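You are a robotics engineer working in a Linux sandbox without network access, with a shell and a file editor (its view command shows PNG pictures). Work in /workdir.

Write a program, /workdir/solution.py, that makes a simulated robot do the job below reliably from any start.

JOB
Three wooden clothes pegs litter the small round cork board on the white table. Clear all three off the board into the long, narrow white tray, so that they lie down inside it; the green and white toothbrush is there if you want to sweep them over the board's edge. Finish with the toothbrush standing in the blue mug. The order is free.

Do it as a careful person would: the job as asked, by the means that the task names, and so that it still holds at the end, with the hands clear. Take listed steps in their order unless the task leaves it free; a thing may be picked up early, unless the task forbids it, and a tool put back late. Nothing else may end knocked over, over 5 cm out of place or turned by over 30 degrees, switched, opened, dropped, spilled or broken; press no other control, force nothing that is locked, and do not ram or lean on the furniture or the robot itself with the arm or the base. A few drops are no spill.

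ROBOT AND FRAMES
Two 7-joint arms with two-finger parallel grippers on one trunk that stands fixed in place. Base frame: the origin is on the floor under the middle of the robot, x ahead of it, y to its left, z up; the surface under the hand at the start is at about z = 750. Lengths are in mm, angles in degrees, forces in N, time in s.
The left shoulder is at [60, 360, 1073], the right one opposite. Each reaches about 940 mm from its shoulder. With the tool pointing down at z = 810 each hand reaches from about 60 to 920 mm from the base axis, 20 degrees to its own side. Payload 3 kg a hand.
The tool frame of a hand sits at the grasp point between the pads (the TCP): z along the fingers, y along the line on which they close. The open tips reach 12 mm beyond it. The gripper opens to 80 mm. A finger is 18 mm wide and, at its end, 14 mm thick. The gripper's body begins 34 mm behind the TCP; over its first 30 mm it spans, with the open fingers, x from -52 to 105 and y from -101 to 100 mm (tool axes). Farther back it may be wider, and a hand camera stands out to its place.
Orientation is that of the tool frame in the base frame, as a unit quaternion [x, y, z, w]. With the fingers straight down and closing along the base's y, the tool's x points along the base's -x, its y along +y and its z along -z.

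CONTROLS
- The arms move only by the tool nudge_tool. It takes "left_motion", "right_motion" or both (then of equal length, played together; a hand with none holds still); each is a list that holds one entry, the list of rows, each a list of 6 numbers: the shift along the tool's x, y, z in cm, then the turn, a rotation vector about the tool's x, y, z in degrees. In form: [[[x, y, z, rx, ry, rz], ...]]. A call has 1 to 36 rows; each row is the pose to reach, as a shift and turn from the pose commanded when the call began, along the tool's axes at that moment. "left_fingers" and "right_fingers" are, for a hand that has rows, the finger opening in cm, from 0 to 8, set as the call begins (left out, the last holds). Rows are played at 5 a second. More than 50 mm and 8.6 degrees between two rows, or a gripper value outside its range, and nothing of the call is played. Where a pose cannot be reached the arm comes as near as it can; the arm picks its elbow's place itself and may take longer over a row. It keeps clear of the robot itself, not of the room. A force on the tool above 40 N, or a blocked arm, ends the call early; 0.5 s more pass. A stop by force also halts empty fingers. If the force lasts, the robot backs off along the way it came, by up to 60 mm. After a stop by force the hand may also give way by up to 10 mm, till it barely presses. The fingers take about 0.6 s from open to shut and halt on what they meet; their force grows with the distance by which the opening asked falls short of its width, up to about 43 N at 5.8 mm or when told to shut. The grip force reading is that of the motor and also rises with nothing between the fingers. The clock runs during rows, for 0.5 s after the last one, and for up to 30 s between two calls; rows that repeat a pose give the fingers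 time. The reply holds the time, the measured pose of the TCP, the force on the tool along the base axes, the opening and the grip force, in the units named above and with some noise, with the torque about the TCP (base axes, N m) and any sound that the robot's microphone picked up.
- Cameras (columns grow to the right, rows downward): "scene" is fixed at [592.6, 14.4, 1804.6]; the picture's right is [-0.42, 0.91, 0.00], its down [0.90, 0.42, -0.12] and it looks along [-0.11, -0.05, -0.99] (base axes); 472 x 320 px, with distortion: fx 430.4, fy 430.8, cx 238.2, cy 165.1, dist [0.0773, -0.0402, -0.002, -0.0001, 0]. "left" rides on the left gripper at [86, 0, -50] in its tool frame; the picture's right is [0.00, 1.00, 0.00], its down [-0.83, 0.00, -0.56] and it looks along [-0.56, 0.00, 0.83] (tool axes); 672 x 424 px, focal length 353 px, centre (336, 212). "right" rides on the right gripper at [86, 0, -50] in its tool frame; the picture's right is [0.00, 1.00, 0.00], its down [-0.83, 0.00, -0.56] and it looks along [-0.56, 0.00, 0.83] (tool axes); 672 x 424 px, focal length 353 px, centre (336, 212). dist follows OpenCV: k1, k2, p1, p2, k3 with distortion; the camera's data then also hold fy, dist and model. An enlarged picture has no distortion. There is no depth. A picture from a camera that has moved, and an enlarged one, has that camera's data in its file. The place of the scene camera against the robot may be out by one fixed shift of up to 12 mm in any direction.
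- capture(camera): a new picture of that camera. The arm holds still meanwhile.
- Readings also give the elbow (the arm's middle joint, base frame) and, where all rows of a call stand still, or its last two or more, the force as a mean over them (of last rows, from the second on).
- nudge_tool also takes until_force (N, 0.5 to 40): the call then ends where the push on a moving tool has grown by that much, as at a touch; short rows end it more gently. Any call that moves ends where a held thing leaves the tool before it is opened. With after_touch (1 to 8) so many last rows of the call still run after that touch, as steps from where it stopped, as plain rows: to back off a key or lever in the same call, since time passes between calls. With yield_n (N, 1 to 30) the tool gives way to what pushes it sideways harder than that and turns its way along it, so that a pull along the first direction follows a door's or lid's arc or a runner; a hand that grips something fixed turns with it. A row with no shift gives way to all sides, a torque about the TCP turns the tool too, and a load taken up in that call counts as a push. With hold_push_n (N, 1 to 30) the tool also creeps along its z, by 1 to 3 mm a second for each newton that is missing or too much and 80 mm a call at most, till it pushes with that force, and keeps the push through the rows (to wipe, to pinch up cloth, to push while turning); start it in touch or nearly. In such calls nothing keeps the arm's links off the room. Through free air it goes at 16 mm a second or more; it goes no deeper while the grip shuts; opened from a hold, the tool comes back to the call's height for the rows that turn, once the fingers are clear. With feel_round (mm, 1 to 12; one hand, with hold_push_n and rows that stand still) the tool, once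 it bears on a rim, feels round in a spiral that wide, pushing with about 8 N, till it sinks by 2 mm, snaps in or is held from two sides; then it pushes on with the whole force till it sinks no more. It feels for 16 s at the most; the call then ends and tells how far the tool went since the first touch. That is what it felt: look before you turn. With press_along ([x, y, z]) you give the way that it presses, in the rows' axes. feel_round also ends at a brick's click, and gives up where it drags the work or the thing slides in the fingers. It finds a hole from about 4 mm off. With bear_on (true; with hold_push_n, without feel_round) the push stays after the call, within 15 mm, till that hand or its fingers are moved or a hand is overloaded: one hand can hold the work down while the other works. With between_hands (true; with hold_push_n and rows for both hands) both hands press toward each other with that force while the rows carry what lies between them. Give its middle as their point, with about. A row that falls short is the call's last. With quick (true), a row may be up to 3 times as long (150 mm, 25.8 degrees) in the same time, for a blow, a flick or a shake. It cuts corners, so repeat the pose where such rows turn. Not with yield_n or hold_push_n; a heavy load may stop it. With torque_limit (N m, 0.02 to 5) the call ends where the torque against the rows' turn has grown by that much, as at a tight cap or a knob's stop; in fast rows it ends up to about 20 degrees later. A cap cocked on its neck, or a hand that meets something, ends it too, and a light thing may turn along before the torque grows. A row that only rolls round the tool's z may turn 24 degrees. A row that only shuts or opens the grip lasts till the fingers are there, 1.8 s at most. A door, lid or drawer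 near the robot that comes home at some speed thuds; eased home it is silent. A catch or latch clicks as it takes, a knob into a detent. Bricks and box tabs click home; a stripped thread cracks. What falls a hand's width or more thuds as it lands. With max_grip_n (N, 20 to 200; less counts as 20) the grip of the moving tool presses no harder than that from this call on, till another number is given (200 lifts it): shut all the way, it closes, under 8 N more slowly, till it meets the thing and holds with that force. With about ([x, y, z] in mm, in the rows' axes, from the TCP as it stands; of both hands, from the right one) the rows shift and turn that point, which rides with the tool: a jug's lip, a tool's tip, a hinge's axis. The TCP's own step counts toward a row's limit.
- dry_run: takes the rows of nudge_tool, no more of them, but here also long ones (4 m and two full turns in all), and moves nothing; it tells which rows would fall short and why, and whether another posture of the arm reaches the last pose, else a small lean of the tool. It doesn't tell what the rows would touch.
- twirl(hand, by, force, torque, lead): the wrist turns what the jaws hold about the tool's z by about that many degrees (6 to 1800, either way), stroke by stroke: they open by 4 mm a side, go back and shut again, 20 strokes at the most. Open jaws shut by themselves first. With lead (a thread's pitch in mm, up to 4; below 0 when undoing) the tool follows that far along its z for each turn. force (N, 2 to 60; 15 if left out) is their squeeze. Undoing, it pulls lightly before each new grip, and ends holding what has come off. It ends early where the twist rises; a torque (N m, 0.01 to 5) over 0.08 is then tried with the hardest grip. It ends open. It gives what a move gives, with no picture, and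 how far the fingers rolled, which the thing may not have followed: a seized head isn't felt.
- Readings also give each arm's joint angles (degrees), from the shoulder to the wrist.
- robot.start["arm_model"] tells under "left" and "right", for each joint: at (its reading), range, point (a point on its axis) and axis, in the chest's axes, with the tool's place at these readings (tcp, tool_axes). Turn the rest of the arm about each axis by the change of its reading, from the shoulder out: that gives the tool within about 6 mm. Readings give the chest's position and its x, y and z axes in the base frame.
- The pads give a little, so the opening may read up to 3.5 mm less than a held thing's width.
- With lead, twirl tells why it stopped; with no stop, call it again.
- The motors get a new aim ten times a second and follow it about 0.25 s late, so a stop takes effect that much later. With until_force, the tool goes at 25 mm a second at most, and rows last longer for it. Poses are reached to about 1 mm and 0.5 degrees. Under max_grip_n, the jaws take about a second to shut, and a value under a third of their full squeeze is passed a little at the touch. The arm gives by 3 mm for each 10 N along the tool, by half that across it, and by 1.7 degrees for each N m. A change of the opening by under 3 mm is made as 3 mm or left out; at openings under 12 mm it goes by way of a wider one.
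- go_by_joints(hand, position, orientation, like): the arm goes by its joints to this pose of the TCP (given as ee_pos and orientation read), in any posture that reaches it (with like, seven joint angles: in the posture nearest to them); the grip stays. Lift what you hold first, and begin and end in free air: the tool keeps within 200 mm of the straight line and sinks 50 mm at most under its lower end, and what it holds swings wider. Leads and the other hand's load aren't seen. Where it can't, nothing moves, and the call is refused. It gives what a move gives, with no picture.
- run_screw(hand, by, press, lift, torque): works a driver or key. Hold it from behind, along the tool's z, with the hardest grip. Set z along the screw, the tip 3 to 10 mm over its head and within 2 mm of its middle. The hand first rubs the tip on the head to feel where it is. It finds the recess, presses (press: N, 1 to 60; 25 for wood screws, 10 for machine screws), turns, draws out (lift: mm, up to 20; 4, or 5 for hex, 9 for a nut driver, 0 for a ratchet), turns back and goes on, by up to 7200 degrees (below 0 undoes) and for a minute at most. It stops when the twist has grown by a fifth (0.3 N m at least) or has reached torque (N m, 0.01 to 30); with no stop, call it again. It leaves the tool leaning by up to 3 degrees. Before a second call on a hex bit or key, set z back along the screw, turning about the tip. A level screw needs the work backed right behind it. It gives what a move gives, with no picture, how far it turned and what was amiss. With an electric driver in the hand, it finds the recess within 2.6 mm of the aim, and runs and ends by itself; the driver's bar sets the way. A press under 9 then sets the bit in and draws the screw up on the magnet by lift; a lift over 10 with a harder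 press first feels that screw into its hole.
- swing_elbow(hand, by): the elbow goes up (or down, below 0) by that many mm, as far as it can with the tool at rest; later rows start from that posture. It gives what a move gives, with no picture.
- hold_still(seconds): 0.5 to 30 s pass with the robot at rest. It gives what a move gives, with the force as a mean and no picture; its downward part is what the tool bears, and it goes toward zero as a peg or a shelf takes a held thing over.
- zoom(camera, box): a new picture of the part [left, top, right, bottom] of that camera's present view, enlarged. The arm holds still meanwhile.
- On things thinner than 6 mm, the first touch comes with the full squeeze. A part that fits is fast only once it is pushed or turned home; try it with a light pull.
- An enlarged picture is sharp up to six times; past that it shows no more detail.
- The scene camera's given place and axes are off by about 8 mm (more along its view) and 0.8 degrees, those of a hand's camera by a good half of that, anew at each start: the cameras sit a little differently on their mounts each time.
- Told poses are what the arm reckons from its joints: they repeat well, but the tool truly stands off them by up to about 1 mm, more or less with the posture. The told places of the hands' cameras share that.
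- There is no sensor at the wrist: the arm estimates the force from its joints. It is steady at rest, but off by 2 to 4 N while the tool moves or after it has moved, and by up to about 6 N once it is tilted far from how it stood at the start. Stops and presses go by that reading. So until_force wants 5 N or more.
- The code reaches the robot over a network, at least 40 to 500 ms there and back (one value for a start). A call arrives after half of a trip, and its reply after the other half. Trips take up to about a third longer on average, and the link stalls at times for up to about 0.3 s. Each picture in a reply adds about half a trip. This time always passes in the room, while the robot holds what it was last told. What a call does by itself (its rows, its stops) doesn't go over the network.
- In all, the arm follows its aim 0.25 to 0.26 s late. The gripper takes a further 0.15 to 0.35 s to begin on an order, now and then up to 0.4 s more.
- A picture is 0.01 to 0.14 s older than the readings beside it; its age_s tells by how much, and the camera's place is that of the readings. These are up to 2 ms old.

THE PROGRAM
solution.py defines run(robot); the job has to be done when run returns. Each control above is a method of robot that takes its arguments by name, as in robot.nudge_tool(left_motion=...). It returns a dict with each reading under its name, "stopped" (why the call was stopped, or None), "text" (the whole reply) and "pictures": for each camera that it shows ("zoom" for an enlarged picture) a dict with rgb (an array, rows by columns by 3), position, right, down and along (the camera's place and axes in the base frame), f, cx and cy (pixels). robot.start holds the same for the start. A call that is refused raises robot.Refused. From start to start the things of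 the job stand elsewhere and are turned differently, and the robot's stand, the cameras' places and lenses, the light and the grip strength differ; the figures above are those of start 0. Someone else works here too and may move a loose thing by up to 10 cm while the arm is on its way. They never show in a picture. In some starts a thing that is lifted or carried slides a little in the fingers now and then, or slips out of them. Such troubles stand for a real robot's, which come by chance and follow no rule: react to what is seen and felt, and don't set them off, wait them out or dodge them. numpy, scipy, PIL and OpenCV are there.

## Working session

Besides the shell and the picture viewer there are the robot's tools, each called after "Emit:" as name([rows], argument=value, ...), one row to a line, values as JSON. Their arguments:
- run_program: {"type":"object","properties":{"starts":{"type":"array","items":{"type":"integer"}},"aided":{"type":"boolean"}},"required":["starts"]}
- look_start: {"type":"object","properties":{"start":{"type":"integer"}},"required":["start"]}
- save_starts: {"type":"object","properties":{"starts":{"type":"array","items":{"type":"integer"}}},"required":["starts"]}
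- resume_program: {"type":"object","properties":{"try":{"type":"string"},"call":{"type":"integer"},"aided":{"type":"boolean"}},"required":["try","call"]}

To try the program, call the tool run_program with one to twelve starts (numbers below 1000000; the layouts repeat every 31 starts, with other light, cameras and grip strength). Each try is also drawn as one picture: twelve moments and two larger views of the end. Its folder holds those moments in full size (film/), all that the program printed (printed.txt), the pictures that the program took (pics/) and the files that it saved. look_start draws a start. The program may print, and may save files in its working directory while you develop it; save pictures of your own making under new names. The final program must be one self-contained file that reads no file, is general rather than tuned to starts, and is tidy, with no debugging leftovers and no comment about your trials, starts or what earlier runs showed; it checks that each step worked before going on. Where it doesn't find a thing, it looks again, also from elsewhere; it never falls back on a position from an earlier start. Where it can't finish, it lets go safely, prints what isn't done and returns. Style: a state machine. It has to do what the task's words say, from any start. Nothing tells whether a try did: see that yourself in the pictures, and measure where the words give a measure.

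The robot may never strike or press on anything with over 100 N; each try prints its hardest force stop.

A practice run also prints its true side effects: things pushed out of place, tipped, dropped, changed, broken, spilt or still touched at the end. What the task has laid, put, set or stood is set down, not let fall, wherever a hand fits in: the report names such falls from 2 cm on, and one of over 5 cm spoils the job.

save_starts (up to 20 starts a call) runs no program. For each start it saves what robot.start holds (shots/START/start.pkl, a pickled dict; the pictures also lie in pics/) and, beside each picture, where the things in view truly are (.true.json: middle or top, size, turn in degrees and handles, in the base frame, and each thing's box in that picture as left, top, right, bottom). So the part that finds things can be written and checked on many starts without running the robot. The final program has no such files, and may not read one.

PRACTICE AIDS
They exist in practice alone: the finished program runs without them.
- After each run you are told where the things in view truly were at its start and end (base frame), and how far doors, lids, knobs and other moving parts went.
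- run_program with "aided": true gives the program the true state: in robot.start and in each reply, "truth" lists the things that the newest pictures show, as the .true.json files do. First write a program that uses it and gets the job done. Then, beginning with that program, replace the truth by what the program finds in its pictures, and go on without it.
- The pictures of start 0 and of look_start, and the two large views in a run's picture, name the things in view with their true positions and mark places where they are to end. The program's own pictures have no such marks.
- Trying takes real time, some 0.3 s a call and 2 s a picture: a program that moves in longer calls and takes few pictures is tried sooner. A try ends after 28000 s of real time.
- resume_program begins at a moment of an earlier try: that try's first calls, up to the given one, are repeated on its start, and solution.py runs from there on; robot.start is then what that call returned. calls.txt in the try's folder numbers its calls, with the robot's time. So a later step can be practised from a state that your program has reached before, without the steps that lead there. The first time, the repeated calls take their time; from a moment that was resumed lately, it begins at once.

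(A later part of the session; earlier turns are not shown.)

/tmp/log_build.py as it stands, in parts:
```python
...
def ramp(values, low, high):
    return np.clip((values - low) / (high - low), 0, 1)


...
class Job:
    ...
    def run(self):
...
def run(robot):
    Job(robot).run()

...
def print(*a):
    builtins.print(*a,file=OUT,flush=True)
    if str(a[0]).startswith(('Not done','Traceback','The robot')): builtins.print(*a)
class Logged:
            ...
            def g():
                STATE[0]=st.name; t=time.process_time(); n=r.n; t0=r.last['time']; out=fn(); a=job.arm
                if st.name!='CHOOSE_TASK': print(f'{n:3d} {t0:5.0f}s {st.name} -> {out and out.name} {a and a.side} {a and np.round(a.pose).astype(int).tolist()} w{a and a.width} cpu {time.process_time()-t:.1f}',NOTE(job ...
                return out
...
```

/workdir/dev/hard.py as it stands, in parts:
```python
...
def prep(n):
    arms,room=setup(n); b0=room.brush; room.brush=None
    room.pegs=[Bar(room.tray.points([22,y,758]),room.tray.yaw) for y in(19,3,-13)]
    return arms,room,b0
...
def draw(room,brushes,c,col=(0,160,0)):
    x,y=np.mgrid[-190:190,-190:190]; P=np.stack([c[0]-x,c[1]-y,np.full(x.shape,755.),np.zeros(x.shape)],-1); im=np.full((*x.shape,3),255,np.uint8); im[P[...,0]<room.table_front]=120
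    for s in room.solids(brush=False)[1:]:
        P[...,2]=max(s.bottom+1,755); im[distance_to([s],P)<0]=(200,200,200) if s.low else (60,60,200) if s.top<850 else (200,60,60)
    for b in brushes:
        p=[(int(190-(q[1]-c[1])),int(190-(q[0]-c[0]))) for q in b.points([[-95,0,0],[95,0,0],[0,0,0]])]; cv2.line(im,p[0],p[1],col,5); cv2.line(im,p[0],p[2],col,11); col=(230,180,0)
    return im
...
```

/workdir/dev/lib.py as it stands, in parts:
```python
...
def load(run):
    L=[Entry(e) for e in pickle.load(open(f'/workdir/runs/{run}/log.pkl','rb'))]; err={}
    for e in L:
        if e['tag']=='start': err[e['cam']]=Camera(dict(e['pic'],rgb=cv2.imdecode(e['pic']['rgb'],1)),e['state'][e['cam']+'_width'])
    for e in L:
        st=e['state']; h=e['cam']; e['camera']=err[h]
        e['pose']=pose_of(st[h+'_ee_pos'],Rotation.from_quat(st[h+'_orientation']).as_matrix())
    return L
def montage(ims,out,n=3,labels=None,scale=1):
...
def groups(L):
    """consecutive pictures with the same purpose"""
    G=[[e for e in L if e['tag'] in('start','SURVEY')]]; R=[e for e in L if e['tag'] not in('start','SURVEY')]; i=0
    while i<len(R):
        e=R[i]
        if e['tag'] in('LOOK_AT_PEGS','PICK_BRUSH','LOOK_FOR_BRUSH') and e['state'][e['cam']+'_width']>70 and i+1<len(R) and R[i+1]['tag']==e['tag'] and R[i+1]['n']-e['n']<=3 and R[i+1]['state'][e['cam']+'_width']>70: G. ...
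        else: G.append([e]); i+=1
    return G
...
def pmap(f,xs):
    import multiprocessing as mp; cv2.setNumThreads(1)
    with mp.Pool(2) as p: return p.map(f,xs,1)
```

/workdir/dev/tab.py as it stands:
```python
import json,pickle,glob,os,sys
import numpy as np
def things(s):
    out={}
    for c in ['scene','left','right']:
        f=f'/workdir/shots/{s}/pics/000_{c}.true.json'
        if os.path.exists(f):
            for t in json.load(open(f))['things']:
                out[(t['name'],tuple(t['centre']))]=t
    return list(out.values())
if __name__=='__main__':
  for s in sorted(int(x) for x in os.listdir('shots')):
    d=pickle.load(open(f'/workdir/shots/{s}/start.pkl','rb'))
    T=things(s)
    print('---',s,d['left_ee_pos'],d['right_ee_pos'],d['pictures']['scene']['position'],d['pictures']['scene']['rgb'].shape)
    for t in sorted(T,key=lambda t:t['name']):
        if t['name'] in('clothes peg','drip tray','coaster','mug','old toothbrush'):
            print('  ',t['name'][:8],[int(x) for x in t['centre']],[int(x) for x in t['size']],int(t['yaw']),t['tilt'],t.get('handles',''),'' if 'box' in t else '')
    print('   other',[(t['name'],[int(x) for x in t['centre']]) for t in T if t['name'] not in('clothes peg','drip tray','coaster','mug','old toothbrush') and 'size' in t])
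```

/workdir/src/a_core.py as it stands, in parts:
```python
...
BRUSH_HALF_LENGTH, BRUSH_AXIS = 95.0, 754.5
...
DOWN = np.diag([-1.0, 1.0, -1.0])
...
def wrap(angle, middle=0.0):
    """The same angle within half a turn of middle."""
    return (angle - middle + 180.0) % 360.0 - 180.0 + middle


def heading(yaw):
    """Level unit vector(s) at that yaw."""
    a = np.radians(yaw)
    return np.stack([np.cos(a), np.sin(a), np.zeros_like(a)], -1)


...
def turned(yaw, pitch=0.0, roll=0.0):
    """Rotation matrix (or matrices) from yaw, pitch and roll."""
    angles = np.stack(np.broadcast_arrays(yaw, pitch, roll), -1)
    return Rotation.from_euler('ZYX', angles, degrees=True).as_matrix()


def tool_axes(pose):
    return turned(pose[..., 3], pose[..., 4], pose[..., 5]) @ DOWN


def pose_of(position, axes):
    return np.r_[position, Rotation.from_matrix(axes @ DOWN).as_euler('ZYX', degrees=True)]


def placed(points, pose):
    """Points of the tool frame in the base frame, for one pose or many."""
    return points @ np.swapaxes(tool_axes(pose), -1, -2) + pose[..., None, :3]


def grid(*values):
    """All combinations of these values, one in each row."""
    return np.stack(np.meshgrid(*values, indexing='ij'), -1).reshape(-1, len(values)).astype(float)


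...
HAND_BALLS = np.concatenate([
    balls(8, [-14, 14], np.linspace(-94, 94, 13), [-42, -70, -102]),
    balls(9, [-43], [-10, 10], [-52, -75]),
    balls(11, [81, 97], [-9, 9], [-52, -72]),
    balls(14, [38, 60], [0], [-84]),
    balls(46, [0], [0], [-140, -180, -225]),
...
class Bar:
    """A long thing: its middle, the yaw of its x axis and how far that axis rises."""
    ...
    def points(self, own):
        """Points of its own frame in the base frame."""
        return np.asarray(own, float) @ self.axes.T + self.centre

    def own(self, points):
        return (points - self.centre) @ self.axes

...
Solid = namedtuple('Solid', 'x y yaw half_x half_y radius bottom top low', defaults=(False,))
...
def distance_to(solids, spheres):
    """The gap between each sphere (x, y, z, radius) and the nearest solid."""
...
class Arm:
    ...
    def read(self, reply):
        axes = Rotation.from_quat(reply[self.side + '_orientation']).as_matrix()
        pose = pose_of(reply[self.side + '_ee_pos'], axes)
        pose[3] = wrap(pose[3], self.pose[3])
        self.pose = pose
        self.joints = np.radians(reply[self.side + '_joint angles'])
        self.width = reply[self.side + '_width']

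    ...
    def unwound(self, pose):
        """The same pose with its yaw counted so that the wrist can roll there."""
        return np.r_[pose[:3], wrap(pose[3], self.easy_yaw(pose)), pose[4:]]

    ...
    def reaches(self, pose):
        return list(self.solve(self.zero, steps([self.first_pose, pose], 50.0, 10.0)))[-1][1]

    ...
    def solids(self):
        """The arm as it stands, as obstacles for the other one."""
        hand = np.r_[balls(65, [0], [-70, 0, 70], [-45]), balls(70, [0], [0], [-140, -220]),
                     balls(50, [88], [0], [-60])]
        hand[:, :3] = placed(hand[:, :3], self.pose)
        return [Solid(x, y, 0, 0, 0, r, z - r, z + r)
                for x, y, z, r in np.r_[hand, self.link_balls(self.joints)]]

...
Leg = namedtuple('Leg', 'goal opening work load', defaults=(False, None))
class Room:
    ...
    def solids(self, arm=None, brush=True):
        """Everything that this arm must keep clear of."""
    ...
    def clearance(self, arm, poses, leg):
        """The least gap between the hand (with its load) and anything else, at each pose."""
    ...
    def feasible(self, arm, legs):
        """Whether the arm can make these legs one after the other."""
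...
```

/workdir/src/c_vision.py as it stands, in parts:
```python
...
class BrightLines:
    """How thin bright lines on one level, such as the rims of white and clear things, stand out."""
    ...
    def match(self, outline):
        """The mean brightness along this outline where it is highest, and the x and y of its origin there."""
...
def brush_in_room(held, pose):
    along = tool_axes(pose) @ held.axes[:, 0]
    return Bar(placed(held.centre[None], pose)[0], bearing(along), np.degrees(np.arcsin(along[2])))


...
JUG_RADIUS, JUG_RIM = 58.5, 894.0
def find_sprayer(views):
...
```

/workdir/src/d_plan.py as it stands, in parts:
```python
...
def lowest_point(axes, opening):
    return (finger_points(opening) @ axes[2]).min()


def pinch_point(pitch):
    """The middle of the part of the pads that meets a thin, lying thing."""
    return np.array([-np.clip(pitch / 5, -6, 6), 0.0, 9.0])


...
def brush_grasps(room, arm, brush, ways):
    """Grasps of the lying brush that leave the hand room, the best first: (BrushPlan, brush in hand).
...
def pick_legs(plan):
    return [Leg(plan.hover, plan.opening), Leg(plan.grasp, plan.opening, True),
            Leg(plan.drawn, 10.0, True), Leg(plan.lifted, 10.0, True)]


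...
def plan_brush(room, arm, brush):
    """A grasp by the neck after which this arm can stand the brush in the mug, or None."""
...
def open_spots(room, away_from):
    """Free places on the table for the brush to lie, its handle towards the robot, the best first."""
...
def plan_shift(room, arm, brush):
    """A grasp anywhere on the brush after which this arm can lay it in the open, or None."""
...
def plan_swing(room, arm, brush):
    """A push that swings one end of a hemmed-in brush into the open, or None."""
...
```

View /workdir/runs/019_start66/film.png

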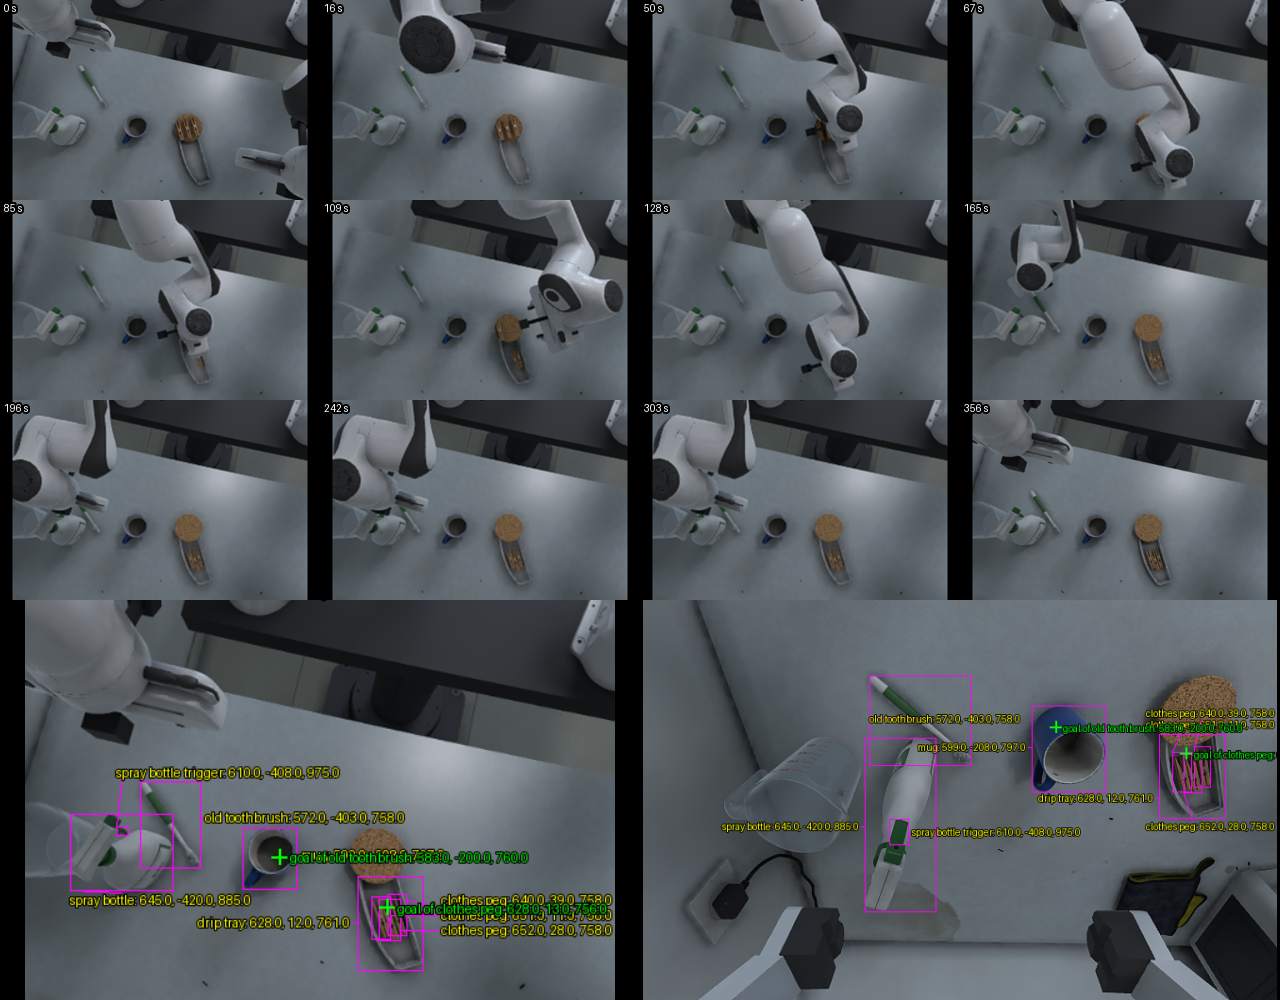

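```bash
cd /workdir/dev; cat fake.py | head -60; cat drops.py | head -40; cd ..; python - <<'E'
import glob,re,numpy as np
for f in sorted(glob.glob('runs/*/trace.txt')):
    if f[5:8] in('015','016','017','018'): continue
    L=open(f).read().split('\n'); prev=None; picked=False
    for l in L:
        m=re.search(r'brush \[(-?\d+), (-?\d+), (\d+), (-?\d+), (-?\d+)\]',l)
        if 'PICK_BRUSH -> L' in l: break
        if m:
            b=np.array(list(map(int,m.groups())))
            if prev is not None and np.linalg.norm((b-prev)[:2])>15: print(f[5:-10],prev[[0,1,3]],b[[0,1,3]],(b-prev)[:2],round(np.linalg.norm((b-prev)[:2])))
            prev=b
E
```

```text
from lib import *
from tab import things
class Fake:
    def __init__(s,n):
        s.start=pickle.load(open(f'/workdir/shots/{n}/start.pkl','rb'))
def setup(n):
    global calibrate
    
    r=Fake(n); arms=[Arm(r,'left'),Arm(r,'right')]; room=Room(arms); T=things(n)
    if n+31<40: T+= [t for t in things(n+31) if 'paddle' in t['name']]
    t_fill(room,T); t_fixed(room,T)
    if room.board is None: room.board=room.tray.points([-88,11,BOARD_TOP])
    if len(room.pegs)<3: room.pegs=[Bar(room.tray.points([-86,y,784]),room.tray.yaw-1) for y in(33,5,-23)]
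    for a in arms: go(room,a,Leg(a.rest,80))
    return arms,room
def go(room,a,leg):
    f=room.route(a,leg); assert f is not None,('no route',a.pose,leg.goal); a.pose=leg.goal.copy(); a.joints=f[1]; return f[0]
if __name__=='__main__':
  for n in [int(x) for x in sys.argv[1:]] or range(31):
    arms,room=setup(n); a=min(arms,key=lambda a:np.linalg.norm(a.shoulder[:2]-room.board[:2])); out=f'{n} {a.side[0]} '; t=time.time()
    todo=sorted(room.pegs,key=lambda p:-room.tray.own(p.centre)[1])
    while todo and os.environ.get('PEGS','1')=='1':
        p=plan_peg(room,a,todo,Counter(),False)
        if p is None: out+='NONE'; break
        R=tool_axes(p.down)@p.hold.axes.T; c=p.down[:3]-R@p.hold.at; c[2]=758; new=Bar(c,bearing(R[:,0]))
        go(room,a,Leg(p.hover,80))
        todo.remove(p.peg); room.pegs.remove(p.peg); room.pegs.append(new); o=room.tray.own(c)
        out+=f'[w{p.hold.width:.0f} s{p.hold.slide:.0f} y{p.grasp[3]:.0f} p{p.grasp[4]:.0f} ({o[0]:.0f},{o[1]:.0f},{wrap(2*(new.yaw-room.tray.yaw))/2:.0f}) f{p.fall:.0f}] '
    out+=f'{time.time()-t:.1f}s | '; go(room,a,Leg(a.rest,80)); brush=room.brush; room.brush=None
    rng=np.random.default_rng(n+int(os.environ.get('SEED',0))*100)
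    if os.environ.get('SEED'):
        while True:
            b=Bar(brush.centre+heading(rng.uniform(0,360))*rng.uniform(50,100),brush.yaw+rng.uniform(-20,20)); P=b.points(grid(np.linspace(-95,95,9),[0],[0]))
            if distance_to(room.solids()[1:],np.c_[P,np.full(9,20)]).min()>0 and P[:,0].min()>245: brush=b; break
    t=time.time()
    for k in range(3):
        order=sorted(arms,key=lambda a:np.linalg.norm(a.shoulder[:2]-room.mug.centre[:2])); done=False
        for a in order:
            r=plan_brush(room,a,brush)
            if r: out+=f'{a.side[0]} tw{wrap(r[0].grasp[3]-brush.yaw):.0f} p{r[0].grasp[4]:.0f} o{r[0].opening:.0f} OK'; done=True; break
        if done: break
        for a in sorted(arms,key=lambda a:np.linalg.norm(a.shoulder[:2]-brush.centre[:2])):
            r=plan_shift(room,a,brush)
            if r:
                tw=wrap(r[0].grasp[3]-brush.yaw); brush=brush_in_room(r[1],plan_lay(room,a,r[1],open_spots(room,brush),pick_legs(r[0]))); out+=f'shift {a.side[0]} tw{tw:.0f} p{r[0].grasp[4]:.0f} o{r[0].opening:.0f} -> {brush.centre[:2].round()} {brush.yaw:.0f}; '; break
        else: out+='NO SHIFT'; break
    print(out,f'{time.time()-t:.1f}s',flush=True)
"""offline: where a dropped brush may end, is there a plan?"""
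from fake import *
def rest(room,c,yaw,rng):
    """lying brush at c; None if it is in a tall thing"""
    s=np.linspace(-95,95,96); b=Bar([*c,BRUSH_AXIS],yaw); P=b.points(grid(s,[0],[0]))
    tall=[x for x in room.solids(brush=False) if not x.low]
    if distance_to(tall,np.c_[P,np.full(len(P),4)]).min()<0 or P[:,0].min()<room.table_front-40: return None
    rel=Relief(room,b.centre); h=rel.all[rel.cells(P)]
    if room.tray.depth(P).max()<-6 and (h.max()==TABLE or rng.random()<0.5): return b
    best=None
    for k in np.linspace(-0.6,0.6,121):
        z=(h-k*s).max()+k*-10
        if best is None or z<best[0]: best=(z,k)
    z,k=best; return Bar([*c,z+10*k+4.5],yaw,np.degrees(np.arctan(k)))
def one(a):
    n,seed=a; rng=np.random.default_rng(n*1000+seed); arms,room=setup(n); b0=room.brush; room.brush=None
    room.pegs=[Bar(room.tray.points([18,y,758]),room.tray.yaw) for y in(19,3,-13)]
    while True:
        t=rng.uniform(0.4,1.1); c=(b0.centre*(1-t)+room.mug.centre*t)[:2]+rng.normal(0,60,2); brush=rest(room,c,rng.uniform(0,360),rng)
        if brush is not None and distance_to(room.solids(brush=False)[1:],brush_balls(brush)).min()<40: break
    out=f'{n} {seed} {brush.centre.round()} y{brush.yaw:.0f} r{brush.rise:.0f} mug {brush.own(room.mug.centre)[:2].round()} board {brush.own(room.board)[:2].round()} tray {brush.own(room.tray.centre)[:2].round()} '; t=time.time()
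    for k in range(3):
        for a in sorted(arms,key=lambda a:np.linalg.norm(a.shoulder[:2]-room.mug.centre[:2])):
            r=plan_brush(room,a,brush)
            if r: return out+f'{a.side[0]} p{r[0].grasp[4]:.0f} o{r[0].opening:.0f} d{np.linalg.norm(r[0].drawn-r[0].grasp):.0f} OK {time.time()-t:.1f}s'
        for a in sorted(arms,key=lambda a:np.linalg.norm(a.shoulder[:2]-brush.centre[:2])):
            r=plan_shift(room,a,brush)
            if r:
                tw=wrap(r[0].grasp[3]-brush.yaw); al=brush.own(r[0].grasp[:3]); brush=brush_in_room(r[1],plan_lay(room,a,r[1],open_spots(room,brush),pick_legs(r[0])))
                out+=f'shift {a.side[0]} at{al[:2].round()} tw{tw:.0f} p{r[0].grasp[4]:.0f} o{r[0].opening:.0f} d{np.linalg.norm(r[0].drawn-r[0].grasp):.0f}; '; break
        else: return out+f'NO SHIFT {time.time()-t:.1f}s'
    return out+'LOOP'
if __name__=='__main__':
    R=pmap(one,[(n,s) for n in range(31) for s in range(int(sys.argv[1]),int(sys.argv[2]))])
    print(len(R),'direct',sum('OK' in r and 'shift' not in r for r in R),'shift',sum('OK' in r and 'shift' in r for r in R),'twist',sum(('tw' in r and not any(k in r for k in('tw0','tw-0','tw180','tw-180'))) for r in R))
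    print('\n'.join(r for r in R if 'OK' not in r))
010_start14 [ 456 -309 -112] [ 485 -352 -114] [ 29 -43] 52
010_start3 [458 -43  31] [450  22  35] [-8 65] 65
010_start8 [ 308 -263  -91] [ 308 -191   88] [ 0 72] 72
011_start22 [ 419 -108   56] [ 450 -157   71] [ 31 -49] 58
011_start43 [ 447 -310  -93] [ 460 -218  -92] [13 92] 93
012_start44 [ 424 -339  137] [ 455 -432  133] [ 31 -93] 98
014_start46 [684 -28 -14] [616 -28 -14] [-68   0] 68
014_start49 [ 533 -237  192] [ 554 -180  207] [21 57] 61
014_start53 [ 419 -109   56] [ 431 -198   56] [ 12 -89] 90
014_start55 [ 406   -3 -111] [ 479   60 -114] [73 63] 96
014_start56 [513 -65 251] [426 -70 247] [-87  -5] 87
019_start65 [457 -43  31] [ 463 -136   38] [  6 -93] 93
019_start66 [ 474 -399   45] [ 574 -403   47] [100  -4] 100
019_start67 [ 345 -113   78] [ 331 -184  258] [-14 -71] 72
019_start67 [ 331 -184  258] [ 354 -268  256] [ 23 -84] 87
```

```bash
cd /workdir/dev; cat truth.py | head -50; cat > c66.py <<'E'
from hard import *
arms,room,_=prep(66%31); print([np.round(s[:8]).tolist() for s in room.bystanders], room.mug, room.table_front)
brush=Bar([573,-402,BRUSH_AXIS],48); arm=arms[1]
spots=open_spots(room,brush); print([(s.centre.round(),s.yaw) for s in spots])
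stances = [(20, 0, 0), (-12, 0, 0), *product([40], (0, -25, 25), [0]), *product([0], (0, -25, 25, -50, 50), (0, -20, 20))]
ways = [(along, pitch, twist + flip, aside,0) for along, (pitch, twist, aside), flip in product((-10, 20, -40, 45, -65, -82, 72), stances, (0, 180))]
for plan,held in brush_grasps(room,arm,brush,ways):
    print(plan.grasp.round(),brush.own(plan.grasp[:3]).round(),plan.opening,room.clearance(arm,plan.grasp,Leg(None,plan.opening,True)),arm.reaches(plan.grasp),room.feasible(arm,pick_legs(plan)))
for along,pitch,tw in product((-82,),(0,20,40,50),range(0,360,30)):
    axes=turned(brush.yaw+tw,pitch)@DOWN; p=brush.points([along,0,0])-axes@pinch_point(pitch); p[2]=751-lowest_point(axes,30); g=arm.unwound(pose_of(p,axes))
    S=room.solids(arm); H=np.c_[placed(HAND_BALLS[:,:3],g),HAND_BALLS[:,3]]; d=[distance_to([s],H).min() for s in S]; i=np.argmin(d)
    if d[i]>-15: print(pitch,tw,g.round(),round(d[i]),np.round(S[i][:2]),arm.reaches(g))
E
python c66.py
```

```text
def named(T,n): return [t for t in T if t['name']==n]
def t_mug(T):
    m=named(T,'mug')[0]; c=np.array(m['centre'],float); d=(np.array(m['handles'][0])-c)*[1,1,0]; y=bearing(d)
    return Mug((c-19*heading(y))*[1,1,0],float(y))
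def t_brush(T):
    t=named(T,'old toothbrush')[0]; return Bar([*t['centre'][:2],BRUSH_AXIS],t['yaw'])
def t_fill(room,T):
    if named(T,'drip tray'):
        t=named(T,'drip tray')[0]; room.tray=Tray(*t['centre'][:2],t['yaw']); room.tray=Tray(*room.tray.points([0,-.35,0])[:2],t['yaw'])
    if named(T,'coaster'): room.board=np.r_[named(T,'coaster')[0]['centre'][:2],BOARD_TOP]
    if named(T,'clothes peg'): room.pegs=[Bar(t['centre'],t['yaw']) for t in named(T,'clothes peg')]
    if named(T,'mug'): room.mug=t_mug(T)
    if named(T,'old toothbrush'): room.brush=t_brush(T)
def t_fixed(room,T):
    b=named(T,'spray bottle')[0]['centre']; room.bystanders.append(Solid(b[0],b[1],-20,30,4,33,0,1028))
    room.bystanders.append(Solid(b[0]+5,b[1]-129,0,0,0,70,0,903))
    p=named(T,'blue cold water paddle'); p=p[0]['centre'] if p else [850,348]
    room.bystanders.append(Solid(p[0]+140,p[1]+49,0,146,141,10,0,1145)); room.bystanders.append(Solid(p[0]-15,p[1]+50,0,20,65,18,890,1040))
    room.bystanders.append(Solid(600,p[1]-981-500,0,2000,500,0,0,3000)); room.table_front=p[0]-551
DBG=[]
DBG2=[]
[[645.0, -420.0, -20.0, 30.0, 4.0, 33.0, 0.0, 1028.0], [650.0, -549.0, 0.0, 0.0, 0.0, 70.0, 0.0, 903.0], [990.0, 347.0, 0.0, 146.0, 141.0, 10.0, 0.0, 1145.0], [835.0, 348.0, 0.0, 20.0, 65.0, 18.0, 890.0, 1040.0], [600.0, -1183.0, 0.0, 2000.0, 500.0, 0.0, 0.0, 3000.0]] Mug(centre=array([ 581.7, -200.2,    0. ]), handle_yaw=-24.179107146689176) 299.0
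[(array([409., 160., 754.]), 0.0), (array([469., 160., 754.]), 0.0), (array([439., 160., 754.]), 0.0), (array([439., 200., 754.]), 0.0), (array([469., 200., 754.]), 0.0), (array([396., 120., 754.]), 30.0), (array([409., 200., 754.]), 0.0), (array([499., 200., 754.]), 0.0)]
0 270 [ 518. -463.  763.  -42.    0.    0.] -15 [ 645. -420.] True
0 330 [ 518. -463.  763.   18.    0.    0.] -8 [ 650. -549.] True
20 90 [ 519. -463.  765.  138.   20.    0.] -1 [ 645. -420.] False
20 120 [ 519. -463.  765.  168.   20.    0.] 6 [ 650. -549.] False
20 150 [ 519. -463.  765.  198.   20.    0.] -9 [ 645. -420.] False
20 180 [ 519. -462.  765. -132.   20.    0.] -12 [ 650. -549.] True
40 90 [ 517. -462.  766.  138.   40.    0.] 15 [ 645. -420.] True
40 120 [ 517. -463.  766.  168.   40.    0.] 19 [600   0] False
40 150 [ 517. -463.  766.  198.   40.    0.] 19 [600   0] False
40 180 [ 517. -464.  766. -132.   40.    0.] -4 [ 650. -549.] True
50 90 [ 516. -461.  765.  138.   50.    0.] 7 [600   0] True
50 120 [ 515. -462.  765.  168.   50.    0.] 7 [600   0] False
50 150 [ 515. -464.  765.  198.   50.    0.] 7 [600   0] False
50 180 [ 516. -465.  765. -132.   50.    0.] 2 [ 650. -549.] True
```

```bash
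cd /workdir/dev; cat > jug.py <<'E'
from lib import *
def f(run):
    L=load(run); V=[e['view'] for e in L if e['tag'] in('start','SURVEY')][:8]
    bright, angles = BrightLines(V, [600, 0, JUG_RIM], 350, 720), np.arange(-180, 180, 2.0)
    radii = JUG_RADIUS + 11.5 * ramp(-np.abs(angles), -33, 0) ** 1.6
    R=sorted(((*bright.match(heading(angles + yaw) * radii[:, None]),yaw) for yaw in range(0, 360, 15)),reverse=True)
    s=find_sprayer(V)[0]
    return run[4:],np.round(R[0],2).tolist(),round(max(r[0] for r in R if abs(wrap(r[3]-R[0][3]))>40),2),np.round(s[:3]).tolist()
runs=[os.path.basename(p) for p in sorted(glob.glob('../runs/01[49]_*'))]
for r in pmap(f,runs): print(r)
L=load('019_start66'); montage([e['view'].rgb.astype(np.uint8) for e in L if e['tag']=='LOOK_AT_BRUSH'][:6],'m.png',3)
E
python jug.py; grep -h -A3 '"measuring jug"' ../shots/4/pics/*.true.json | head -5; python - <<'E'
import json,glob
for f in glob.glob('/workdir/shots/4/pics/*.true.json'):
    d=json.load(open(f)); d=d if isinstance(d,list) else d.get('things',d)
    for t in d:
        if t['name'] in('measuring jug','spray bottle'): print(t)
E
```

```text
('start45', [1.26, 658.5, -510.0, 90.0], np.float32(1.08), [655.0, -371.0, 339.0])
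('start46', [1.27, 667.5, -351.0, 90.0], np.float32(1.23), [664.0, -211.0, 339.0])
('start47', [1.4, 517.5, -508.5, 90.0], np.float32(1.28), [514.0, -370.0, 342.0])
('start48', [1.34, 618.0, -441.0, 240.0], np.float32(1.32), [615.0, -301.0, 341.0])
('start49', [1.44, 648.0, -508.5, 90.0], np.float32(1.24), [643.0, -372.0, -19.0])
('start50', [1.45, 669.0, -291.0, 90.0], np.float32(1.32), [664.0, -151.0, 339.0])
('start51', [1.28, 669.0, -397.5, 240.0], np.float32(1.24), [664.0, -259.0, 342.0])
('start52', [1.17, 543.0, -508.5, 90.0], np.float32(0.91), [537.0, -372.0, 340.0])
('start53', [1.16, 528.0, -457.5, 90.0], np.float32(0.99), [523.0, -321.0, 339.0])
('start54', [1.33, 568.5, -343.5, 90.0], np.float32(1.21), [564.0, -202.0, 341.0])
('start55', [1.09, 669.0, -414.0, 255.0], np.float32(1.07), [665.0, -275.0, 339.0])
('start56', [1.36, 684.0, -462.0, 90.0], np.float32(1.21), [680.0, -322.0, 338.0])
('start57', [1.25, 619.5, -460.5, 90.0], np.float32(1.15), [615.0, -322.0, 337.0])
('start58', [0.99, 532.5, -507.0, 90.0], np.float32(0.96), [528.0, -370.0, 340.0])
('start59', [1.24, 580.5, -562.5, 240.0], np.float32(1.18), [579.0, -423.0, 337.0])
('start60', [1.27, 556.5, -508.5, 90.0], np.float32(1.05), [553.0, -370.0, 344.0])
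('start62', [1.31, 670.5, -459.0, 90.0], np.float32(1.12), [669.0, -321.0, 339.0])
('start63', [1.43, 618.0, -358.5, 90.0], np.float32(1.41), [614.0, -217.0, 341.0])
('start64', [1.13, 501.0, -460.5, 90.0], np.float32(0.96), [496.0, -322.0, 341.0])
('start65', [1.1, 669.0, -306.0, 240.0], np.float32(1.08), [662.0, -166.0, 340.0])
('start66', [1.28, 651.0, -559.5, 90.0], np.float32(1.22), [647.0, -419.0, 342.0])
('start67', [0.91, 519.0, -508.5, 90.0], np.float32(0.89), [516.0, -371.0, 342.0])
('start68', [1.26, 618.0, -426.0, 90.0], np.float32(1.07), [614.0, -289.0, 341.0])
('start69', [1.07, 700.5, -508.5, 90.0], np.float32(0.98), [697.0, -371.0, 339.0])
{"time_s": 0.0, "things": [{"name": "clothes peg", "centre": [562.0, -49.0, 784.0], "size": [72.0, 12.0, 10.0], "yaw": 27.0, "tilt": 0, "foot_top_z": [779.0, 789.0], "box": [75, 0, 130, 50]}, {"name": "drip tray", "centre": [628.0, 12.0, 761.0], "size": [227.0, 74.0, 23.0], "yaw": 28.0, "tilt": 0, "foot_top_z": [750.0, 773.0], "box": [121, 5, 284, 177]}, {"name": "clothes peg", "centre": [536.0, 1.0, 784.0], "size": [72.0, 12.0, 10.0], "yaw": 27.0, "tilt": 0, "foot_top_z": [779.0, 789.0], "box": [154, 0, 179, 16]}, {"name": "clothes peg", "centre": [549.0, -24.0, 784.0], "size": [72.0, 12.0, 10.0], "yaw": 27.0, "tilt": 0, "foot_top_z": [779.0, 789.0], "box": [114, 0, 154, 33]}, {"name": "old toothbrush", "centre": [472.0, -400.0, 758.0], "size": [190.0, 15.0, 17.0], "yaw": 45.0, "tilt": 0, "foot_top_z": [750.0, 767.0], "handles": [[445.0, -427.0, 754.0]]}, {"name": "mug", "centre": [599.0, -208.0, 797.0], "size": [116.0, 78.0, 95.0], "yaw": -25.0, "tilt": 0, "foot_top_z": [750.0, 845.0], "handles": [[648.0, -230.0, 805.0]]}, {"name": "spray bottle trigger", "centre": [610.0, -408.0, 975.0], "handles": [[604.0, -405.0, 970.0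]], "moves": "turns", "axis": [-0.34, -0.94, 0.0], "pivot": [614.0, -409.0, 998.0], "now": -0.0, "shut_open": [0.0, 20.0]}, {"name": "blue cold water paddle", "centre": [850.0, 298.0, 950.0], "handles": [[833.0, 298.0, 948.0]], "moves": "turns", "axis": [-0.04, -1.0, 0.0], "pivot": [880.0, 297.0, 958.0], "now": -0.0, "shut_open": [0.0, 20.0], "box": [473, 357, 513, 421]}, {"name": "coaster", "centre": [544.0, -20.0, 776.0], "size": [100.0, 100.0, 6.0], "yaw": 27.0, "tilt": 0, "foot_top_z": [773.0, 779.0], "box": [71, 0, 187, 46]}, {"name": "dry dropping", "centre": [711.0, 278.0, 752.0], "size": [12.0, 4.0, 3.0], "yaw": -35.0, "tilt": 0, "foot_top_z": [750.0, 753.0], "box": [441, 148, 449, 156]}, {"name": "spray bottle", "centre": [645.0, -420.0, 885.0], "size": [111.0, 58.0, 270.0], "yaw": -20.0, "tilt": 0, "foot_top_z": [750.0, 1020.0]}, {"name": "red hot water paddle", "centre": [854.0, 401.0, 950.0], "handles": [[837.0, 401.0, 948.0]], "moves": "turns", "axis": [-0.04, -1.0, 0.0], "pivot": [884.0, 399.0, 958.0], "now": -0.0, "shut_open": [0.0, 20.0], "box": [588, 356, 646, 397]}, {"name": "measuring jug", "centre": [649.0, -575.0, 822.0], "size": [173.0, 120.0, 145.0], "yaw": -90.0, "tilt": 0, "foot_top_z": [750.0, 895.0], "handles": [[649.0, -655.0, 830.0]]}, {"name": "water dispenser", "centre": [990.0, 347.0, 942.0], "size": [282.0, 291.0, 385.0], "yaw": -92.0, "tilt": 0, "foot_top_z": [750.0, 1135.0], "box": [364, 253, 672, 424]}]}
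--
{"time_s": 0.0, "things": [{"name": "clothes peg", "centre": [562.0, -49.0, 784.0], "size": [72.0, 12.0, 10.0], "yaw": 27.0, "tilt": 0, "foot_top_z": [779.0, 789.0], "box": [533, 174, 556, 226]}, {"name": "drip tray", "centre": [628.0, 12.0, 761.0], "size": [227.0, 74.0, 23.0], "yaw": 28.0, "tilt": 0, "foot_top_z": [750.0, 773.0], "box": [530, 208, 605, 291]}, {"name": "clothes peg", "centre": [536.0, 1.0, 784.0], "size": [72.0, 12.0, 10.0], "yaw": 27.0, "tilt": 0, "foot_top_z": [779.0, 789.0], "box": [583, 153, 604, 209]}, {"name": "clothes peg", "centre": [549.0, -24.0, 784.0], "size": [72.0, 12.0, 10.0], "yaw": 27.0, "tilt": 0, "foot_top_z": [779.0, 789.0], "box": [557, 164, 579, 217]}, {"name": "old toothbrush", "centre": [472.0, -400.0, 758.0], "size": [190.0, 15.0, 17.0], "yaw": 45.0, "tilt": 0, "foot_top_z": [750.0, 767.0], "handles": [[445.0, -427.0, 754.0]], "box": [174, 53, 313, 176]}, {"name": "mug", "centre": [599.0, -208.0, 797.0], "size": [116.0, 78.0, 95.0], "yaw": -25.0, "tilt": 0, "foot_top_z": [750.0, 845.0], "handles": [[648.0, -230.0, 805.0]], "box": [385, 176, 466, 277]}, {"name": "spray bottle trigger", "centre": [610.0, -408.0, 975.0], "handles": [[604.0, -405.0, 970.0]], "moves": "turns", "axis": [-0.34, -0.94, 0.0], "pivot": [614.0, -409.0, 998.0], "now": -0.0, "shut_open": [0.0, 20.0], "box": [196, 342, 227, 393]}, {"name": "blue cold water paddle", "centre": [850.0, 298.0, 950.0], "handles": [[833.0, 298.0, 948.0]], "moves": "turns", "axis": [-0.04, -1.0, 0.0], "pivot": [880.0, 297.0, 958.0], "now": -0.0, "shut_open": [0.0, 20.0]}, {"name": "coaster", "centre": [544.0, -20.0, 776.0], "size": [100.0, 100.0, 6.0], "yaw": 27.0, "tilt": 0, "foot_top_z": [773.0, 779.0], "box": [526, 145, 616, 220]}, {"name": "dry dropping", "centre": [711.0, 278.0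, 752.0], "size": [12.0, 4.0, 3.0], "yaw": -35.0, "tilt": 0, "foot_top_z": [750.0, 753.0]}, {"name": "spray bottle", "centre": [645.0, -420.0, 885.0], "size": [111.0, 58.0, 270.0], "yaw": -20.0, "tilt": 0, "foot_top_z": [750.0, 1020.0], "box": [177, 210, 274, 424]}, {"name": "red hot water paddle", "centre": [854.0, 401.0, 950.0], "handles": [[837.0, 401.0, 948.0]], "moves": "turns", "axis": [-0.04, -1.0, 0.0], "pivot": [884.0, 399.0, 958.0], "now": -0.0, "shut_open": [0.0, 20.0]}, {"name": "measuring jug", "centre": [649.0, -575.0, 822.0], "size": [173.0, 120.0, 145.0], "yaw": -90.0, "tilt": 0, "foot_top_z": [750.0, 895.0], "handles": [[649.0, -655.0, 830.0]], "box": [14, 210, 190, 356]}, {"name": "water dispenser", "centre": [990.0, 347.0, 942.0], "size": [282.0, 291.0, 385.0], "yaw": -92.0, "tilt": 0, "foot_top_z": [750.0, 1135.0], "box": [583, 335, 672, 424]}]}
--
{"time_s": 0.0, "things": [{"name": "clothes peg", "centre": [562.0, -49.0, 784.0], "size": [72.0, 12.0, 10.0], "yaw": 27.0, "tilt": 0, "foot_top_z": [779.0, 789.0], "box": [268, 189, 283, 221]}, {"name": "drip tray", "centre": [628.0, 12.0, 761.0], "size": [227.0, 74.0, 23.0], "yaw": 28.0, "tilt": 0, "foot_top_z": [750.0, 773.0], "box": [274, 217, 328, 292]}, {"name": "clothes peg", "centre": [536.0, 1.0, 784.0], "size": [72.0, 12.0, 10.0], "yaw": 27.0, "tilt": 0, "foot_top_z": [779.0, 789.0], "box": [292, 182, 307, 215]}, {"name": "clothes peg", "centre": [549.0, -24.0, 784.0], "size": [72.0, 12.0, 10.0], "yaw": 27.0, "tilt": 0, "foot_top_z": [779.0, 789.0], "box": [281, 185, 295, 218]}, {"name": "old toothbrush", "centre": [472.0, -400.0, 758.0], "size": [190.0, 15.0, 17.0], "yaw": 45.0, "tilt": 0, "foot_top_z": [750.0, 767.0], "handles": [[445.0, -427.0, 754.0]], "box": [115, 105, 159, 172]}, {"name": "mug",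 "centre": [599.0, -208.0, 797.0], "size": [116.0, 78.0, 95.0], "yaw": -25.0, "tilt": 0, "foot_top_z": [750.0, 845.0], "handles": [[648.0, -230.0, 805.0]], "box": [184, 177, 225, 227]}, {"name": "spray bottle trigger", "centre": [610.0, -408.0, 975.0], "handles": [[604.0, -405.0, 970.0]], "moves": "turns", "axis": [-0.34, -0.94, 0.0], "pivot": [614.0, -409.0, 998.0], "now": -0.0, "shut_open": [0.0, 20.0], "box": [85, 173, 94, 181]}, {"name": "blue cold water paddle", "centre": [850.0, 298.0, 950.0], "handles": [[833.0, 298.0, 948.0]], "moves": "turns", "axis": [-0.04, -1.0, 0.0], "pivot": [880.0, 297.0, 958.0], "now": -0.0, "shut_open": [0.0, 20.0]}, {"name": "coaster", "centre": [544.0, -20.0, 776.0], "size": [100.0, 100.0, 6.0], "yaw": 27.0, "tilt": 0, "foot_top_z": [773.0, 779.0], "box": [268, 178, 312, 223]}, {"name": "dry dropping", "centre": [711.0, 278.0, 752.0], "size": [12.0, 4.0, 3.0], "yaw": -35.0, "tilt": 0, "foot_top_z": [750.0, 753.0]}, {"name": "spray bottle", "centre": [645.0, -420.0, 885.0], "size": [111.0, 58.0, 270.0], "yaw": -20.0, "tilt": 0, "foot_top_z": [750.0, 1020.0], "box": [48, 162, 127, 230]}, {"name": "red hot water paddle", "centre": [854.0, 401.0, 950.0], "handles": [[837.0, 401.0, 948.0]], "moves": "turns", "axis": [-0.04, -1.0, 0.0], "pivot": [884.0, 399.0, 958.0], "now": -0.0, "shut_open": [0.0, 20.0]}, {"name": "measuring jug", "centre": [649.0, -575.0, 822.0], "size": [173.0, 120.0, 145.0], "yaw": -90.0, "tilt": 0, "foot_top_z": [750.0, 895.0], "handles": [[649.0, -655.0, 830.0]], "box": [-8, 157, 64, 218]}, {"name": "water dispenser", "centre": [990.0, 347.0, 942.0], "size": [282.0, 291.0, 385.0], "yaw": -92.0, "tilt": 0, "foot_top_z": [750.0, 1135.0]}]}
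{'name': 'spray bottle', 'centre': [645.0, -420.0, 885.0], 'size': [111.0, 58.0, 270.0], 'yaw': -20.0, 'tilt': 0, 'foot_top_z': [750.0, 1020.0], 'box': [48, 162, 127, 230]}
{'name': 'measuring jug', 'centre': [649.0, -575.0, 822.0], 'size': [173.0, 120.0, 145.0], 'yaw': -90.0, 'tilt': 0, 'foot_top_z': [750.0, 895.0], 'handles': [[649.0, -655.0, 830.0]], 'box': [-8, 157, 64, 218]}
{'name': 'spray bottle', 'centre': [645.0, -420.0, 885.0], 'size': [111.0, 58.0, 270.0], 'yaw': -20.0, 'tilt': 0, 'foot_top_z': [750.0, 1020.0], 'box': [177, 210, 274, 424]}
{'name': 'measuring jug', 'centre': [649.0, -575.0, 822.0], 'size': [173.0, 120.0, 145.0], 'yaw': -90.0, 'tilt': 0, 'foot_top_z': [750.0, 895.0], 'handles': [[649.0, -655.0, 830.0]], 'box': [14, 210, 190, 356]}
{'name': 'spray bottle', 'centre': [645.0, -420.0, 885.0], 'size': [111.0, 58.0, 270.0], 'yaw': -20.0, 'tilt': 0, 'foot_top_z': [750.0, 1020.0]}
{'name': 'measuring jug', 'centre': [649.0, -575.0, 822.0], 'size': [173.0, 120.0, 145.0], 'yaw': -90.0, 'tilt': 0, 'foot_top_z': [750.0, 895.0], 'handles': [[649.0, -655.0, 830.0]]}
```

View /workdir/view/m.png

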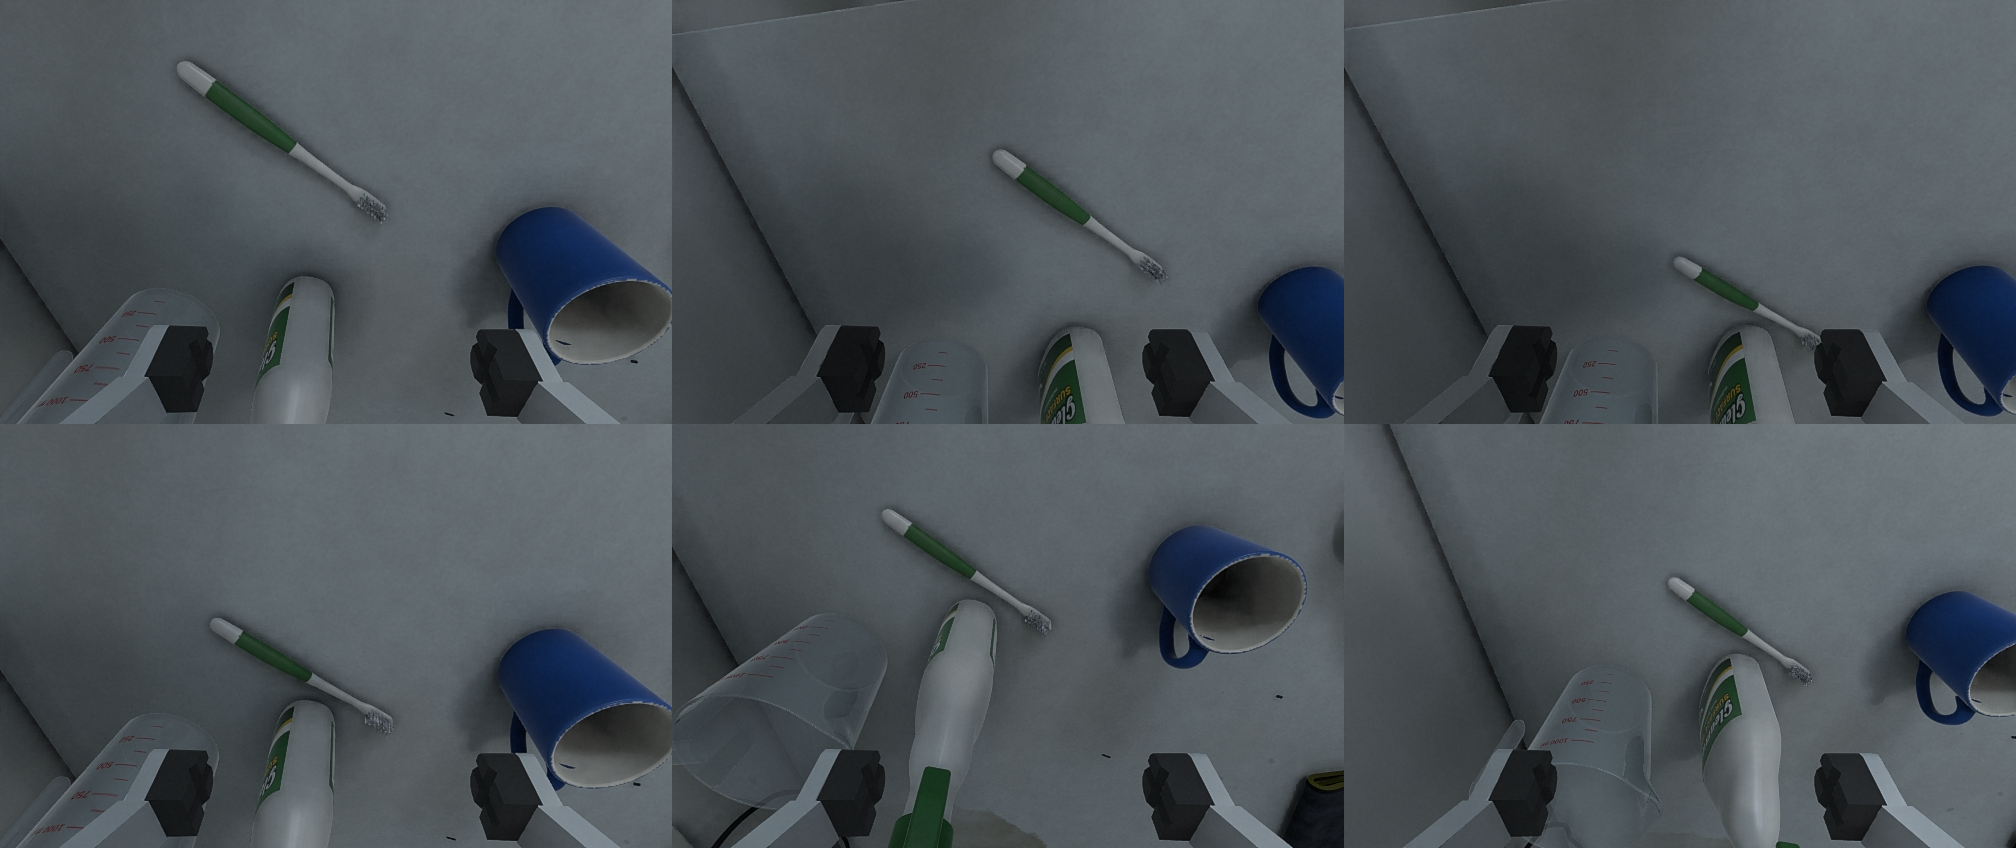

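```bash
cd /workdir/dev; python - <<'E'
s=open('truth.py').read()
s=s.replace("room.bystanders.append(Solid(b[0],b[1],-20,30,4,33,0,1028))","room.bystanders+=SPR(b[0],b[1],-20)").replace("room.bystanders.append(Solid(b[0]+5,b[1]-129,0,0,0,70,0,903))","room.bystanders+=JUG(b[0]+4,b[1]-140); room.true=[Solid(b[0],b[1],-20,20,0,29,0,900),Solid(b[0]+4,b[1]-140,0,0,0,51,0,900)]")
s+='''
if os.environ.get('OLD'):
    SPR=lambda *f:[Solid(*f,30,4,33,0,1028)]
    JUG=lambda x,y:[Solid(x,y,0,0,0,74.5,0,903)]
else:
    SPR=lambda *f:[Solid(*f, 21, 0, 33, 0, 945), Solid(*f, 40, 0, 24, 935, 1028)]
    JUG=lambda x,y:[Solid(x, y, 0, 0, 0, JUG_RADIUS + 3.5, 0, JUG_RIM), Solid(x, y, 0, 0, 0, JUG_RADIUS + 16, JUG_RIM - 25, JUG_RIM + 9)]
'''
open('truth.py','w').write(s)
E
cat > mv.py <<'E'
"""mover cases with true gaps"""
from hard import *
def solve(room,arms,b):
    out=''
    for k in range(3):
        near=sorted(arms,key=lambda a:np.linalg.norm(a.shoulder[:2]-b.centre[:2]))
        if any(plan_brush(room,a,b) for a in near): return out+'B'
        if any(plan_shift(room,a,b) for a in near): return out+'S'
        r=next((r for r in (plan_swing(room,a,b) for a in near) if r),None)
        if r is None: break
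        p=r[0]; w=-(p.drawn-p.grasp)[:3]@tool_axes(p.grasp)[:,2]/np.linalg.norm((p.drawn-p.grasp)[:3])
        out+='W' if w>0.45 else 'w'; b=brush_in_room(r[1],p.drawn); b=Bar(b.centre,b.yaw)
    return out+'-'
def cases(n,N=40):
    arms,room,b0=prep(n); rng=np.random.default_rng(n+500); out=[]; S=room.true+[s for s in room.solids()[2:] if s not in room.bystanders[:-3]]
    while len(out)<N:
        b=Bar(b0.centre+heading(rng.uniform(0,360))*rng.uniform(50,100),b0.yaw+rng.uniform(-15,15)); P=b.points(grid(np.linspace(-88,88,23),[0],[0]))
        g=distance_to(S,np.c_[P,np.full(23,7)]).min()
        if g>4 and b.centre[0]>room.table_front+10 and P[:,0].min()>room.table_front-60: out.append((n,g,b.centre,b.yaw,0))
    return out
def col(n):
    arms,room,_=prep(n); return [(*c,solve(room,arms,Bar(*c[2:])) if c[1]<75 else 'far') for c in cases(n)]
def again(c):
    arms,room,_=prep(c[0]); return (*c[:5],solve(room,arms,Bar(*c[2:5])))
if __name__=='__main__':
    if sys.argv[1]=='all': R=[c for o in pmap(col,range(31)) for c in o]; pickle.dump(R,open('mv.pkl','wb'))
    else: R=pmap(again,[c for c in pickle.load(open('mv.pkl','rb')) if c[5] not in('far','B','S')])
    print(Counter(c[5] for c in R)); H=[c for c in R if '-' in c[5] or 'W' in c[5]][:40]
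    if H: montage([draw(prep(h[0])[1],[Bar(*h[2:5])],h[2]) for h in H],'m.png',8,[f'{i} {h[0]} g{h[1]:.0f} {h[5]}' for i,h in enumerate(H)],0.5)
E
time OLD=1 python mv.py all
```

```text
Still running in the background as job /tmp/bash_jobs.1000/838452cb2a4a (pid 7462).
```

```bash
cat /tmp/bash_jobs.1000/838452cb2a4a/std*
```

```text
real	10m3.185s
user	19m15.522s
sys	0m13.983s
Counter({'far': 724, 'S': 245, 'B': 239, '-': 22, 'WB': 5, 'WS': 2, 'wB': 2, 'wS': 1})
```

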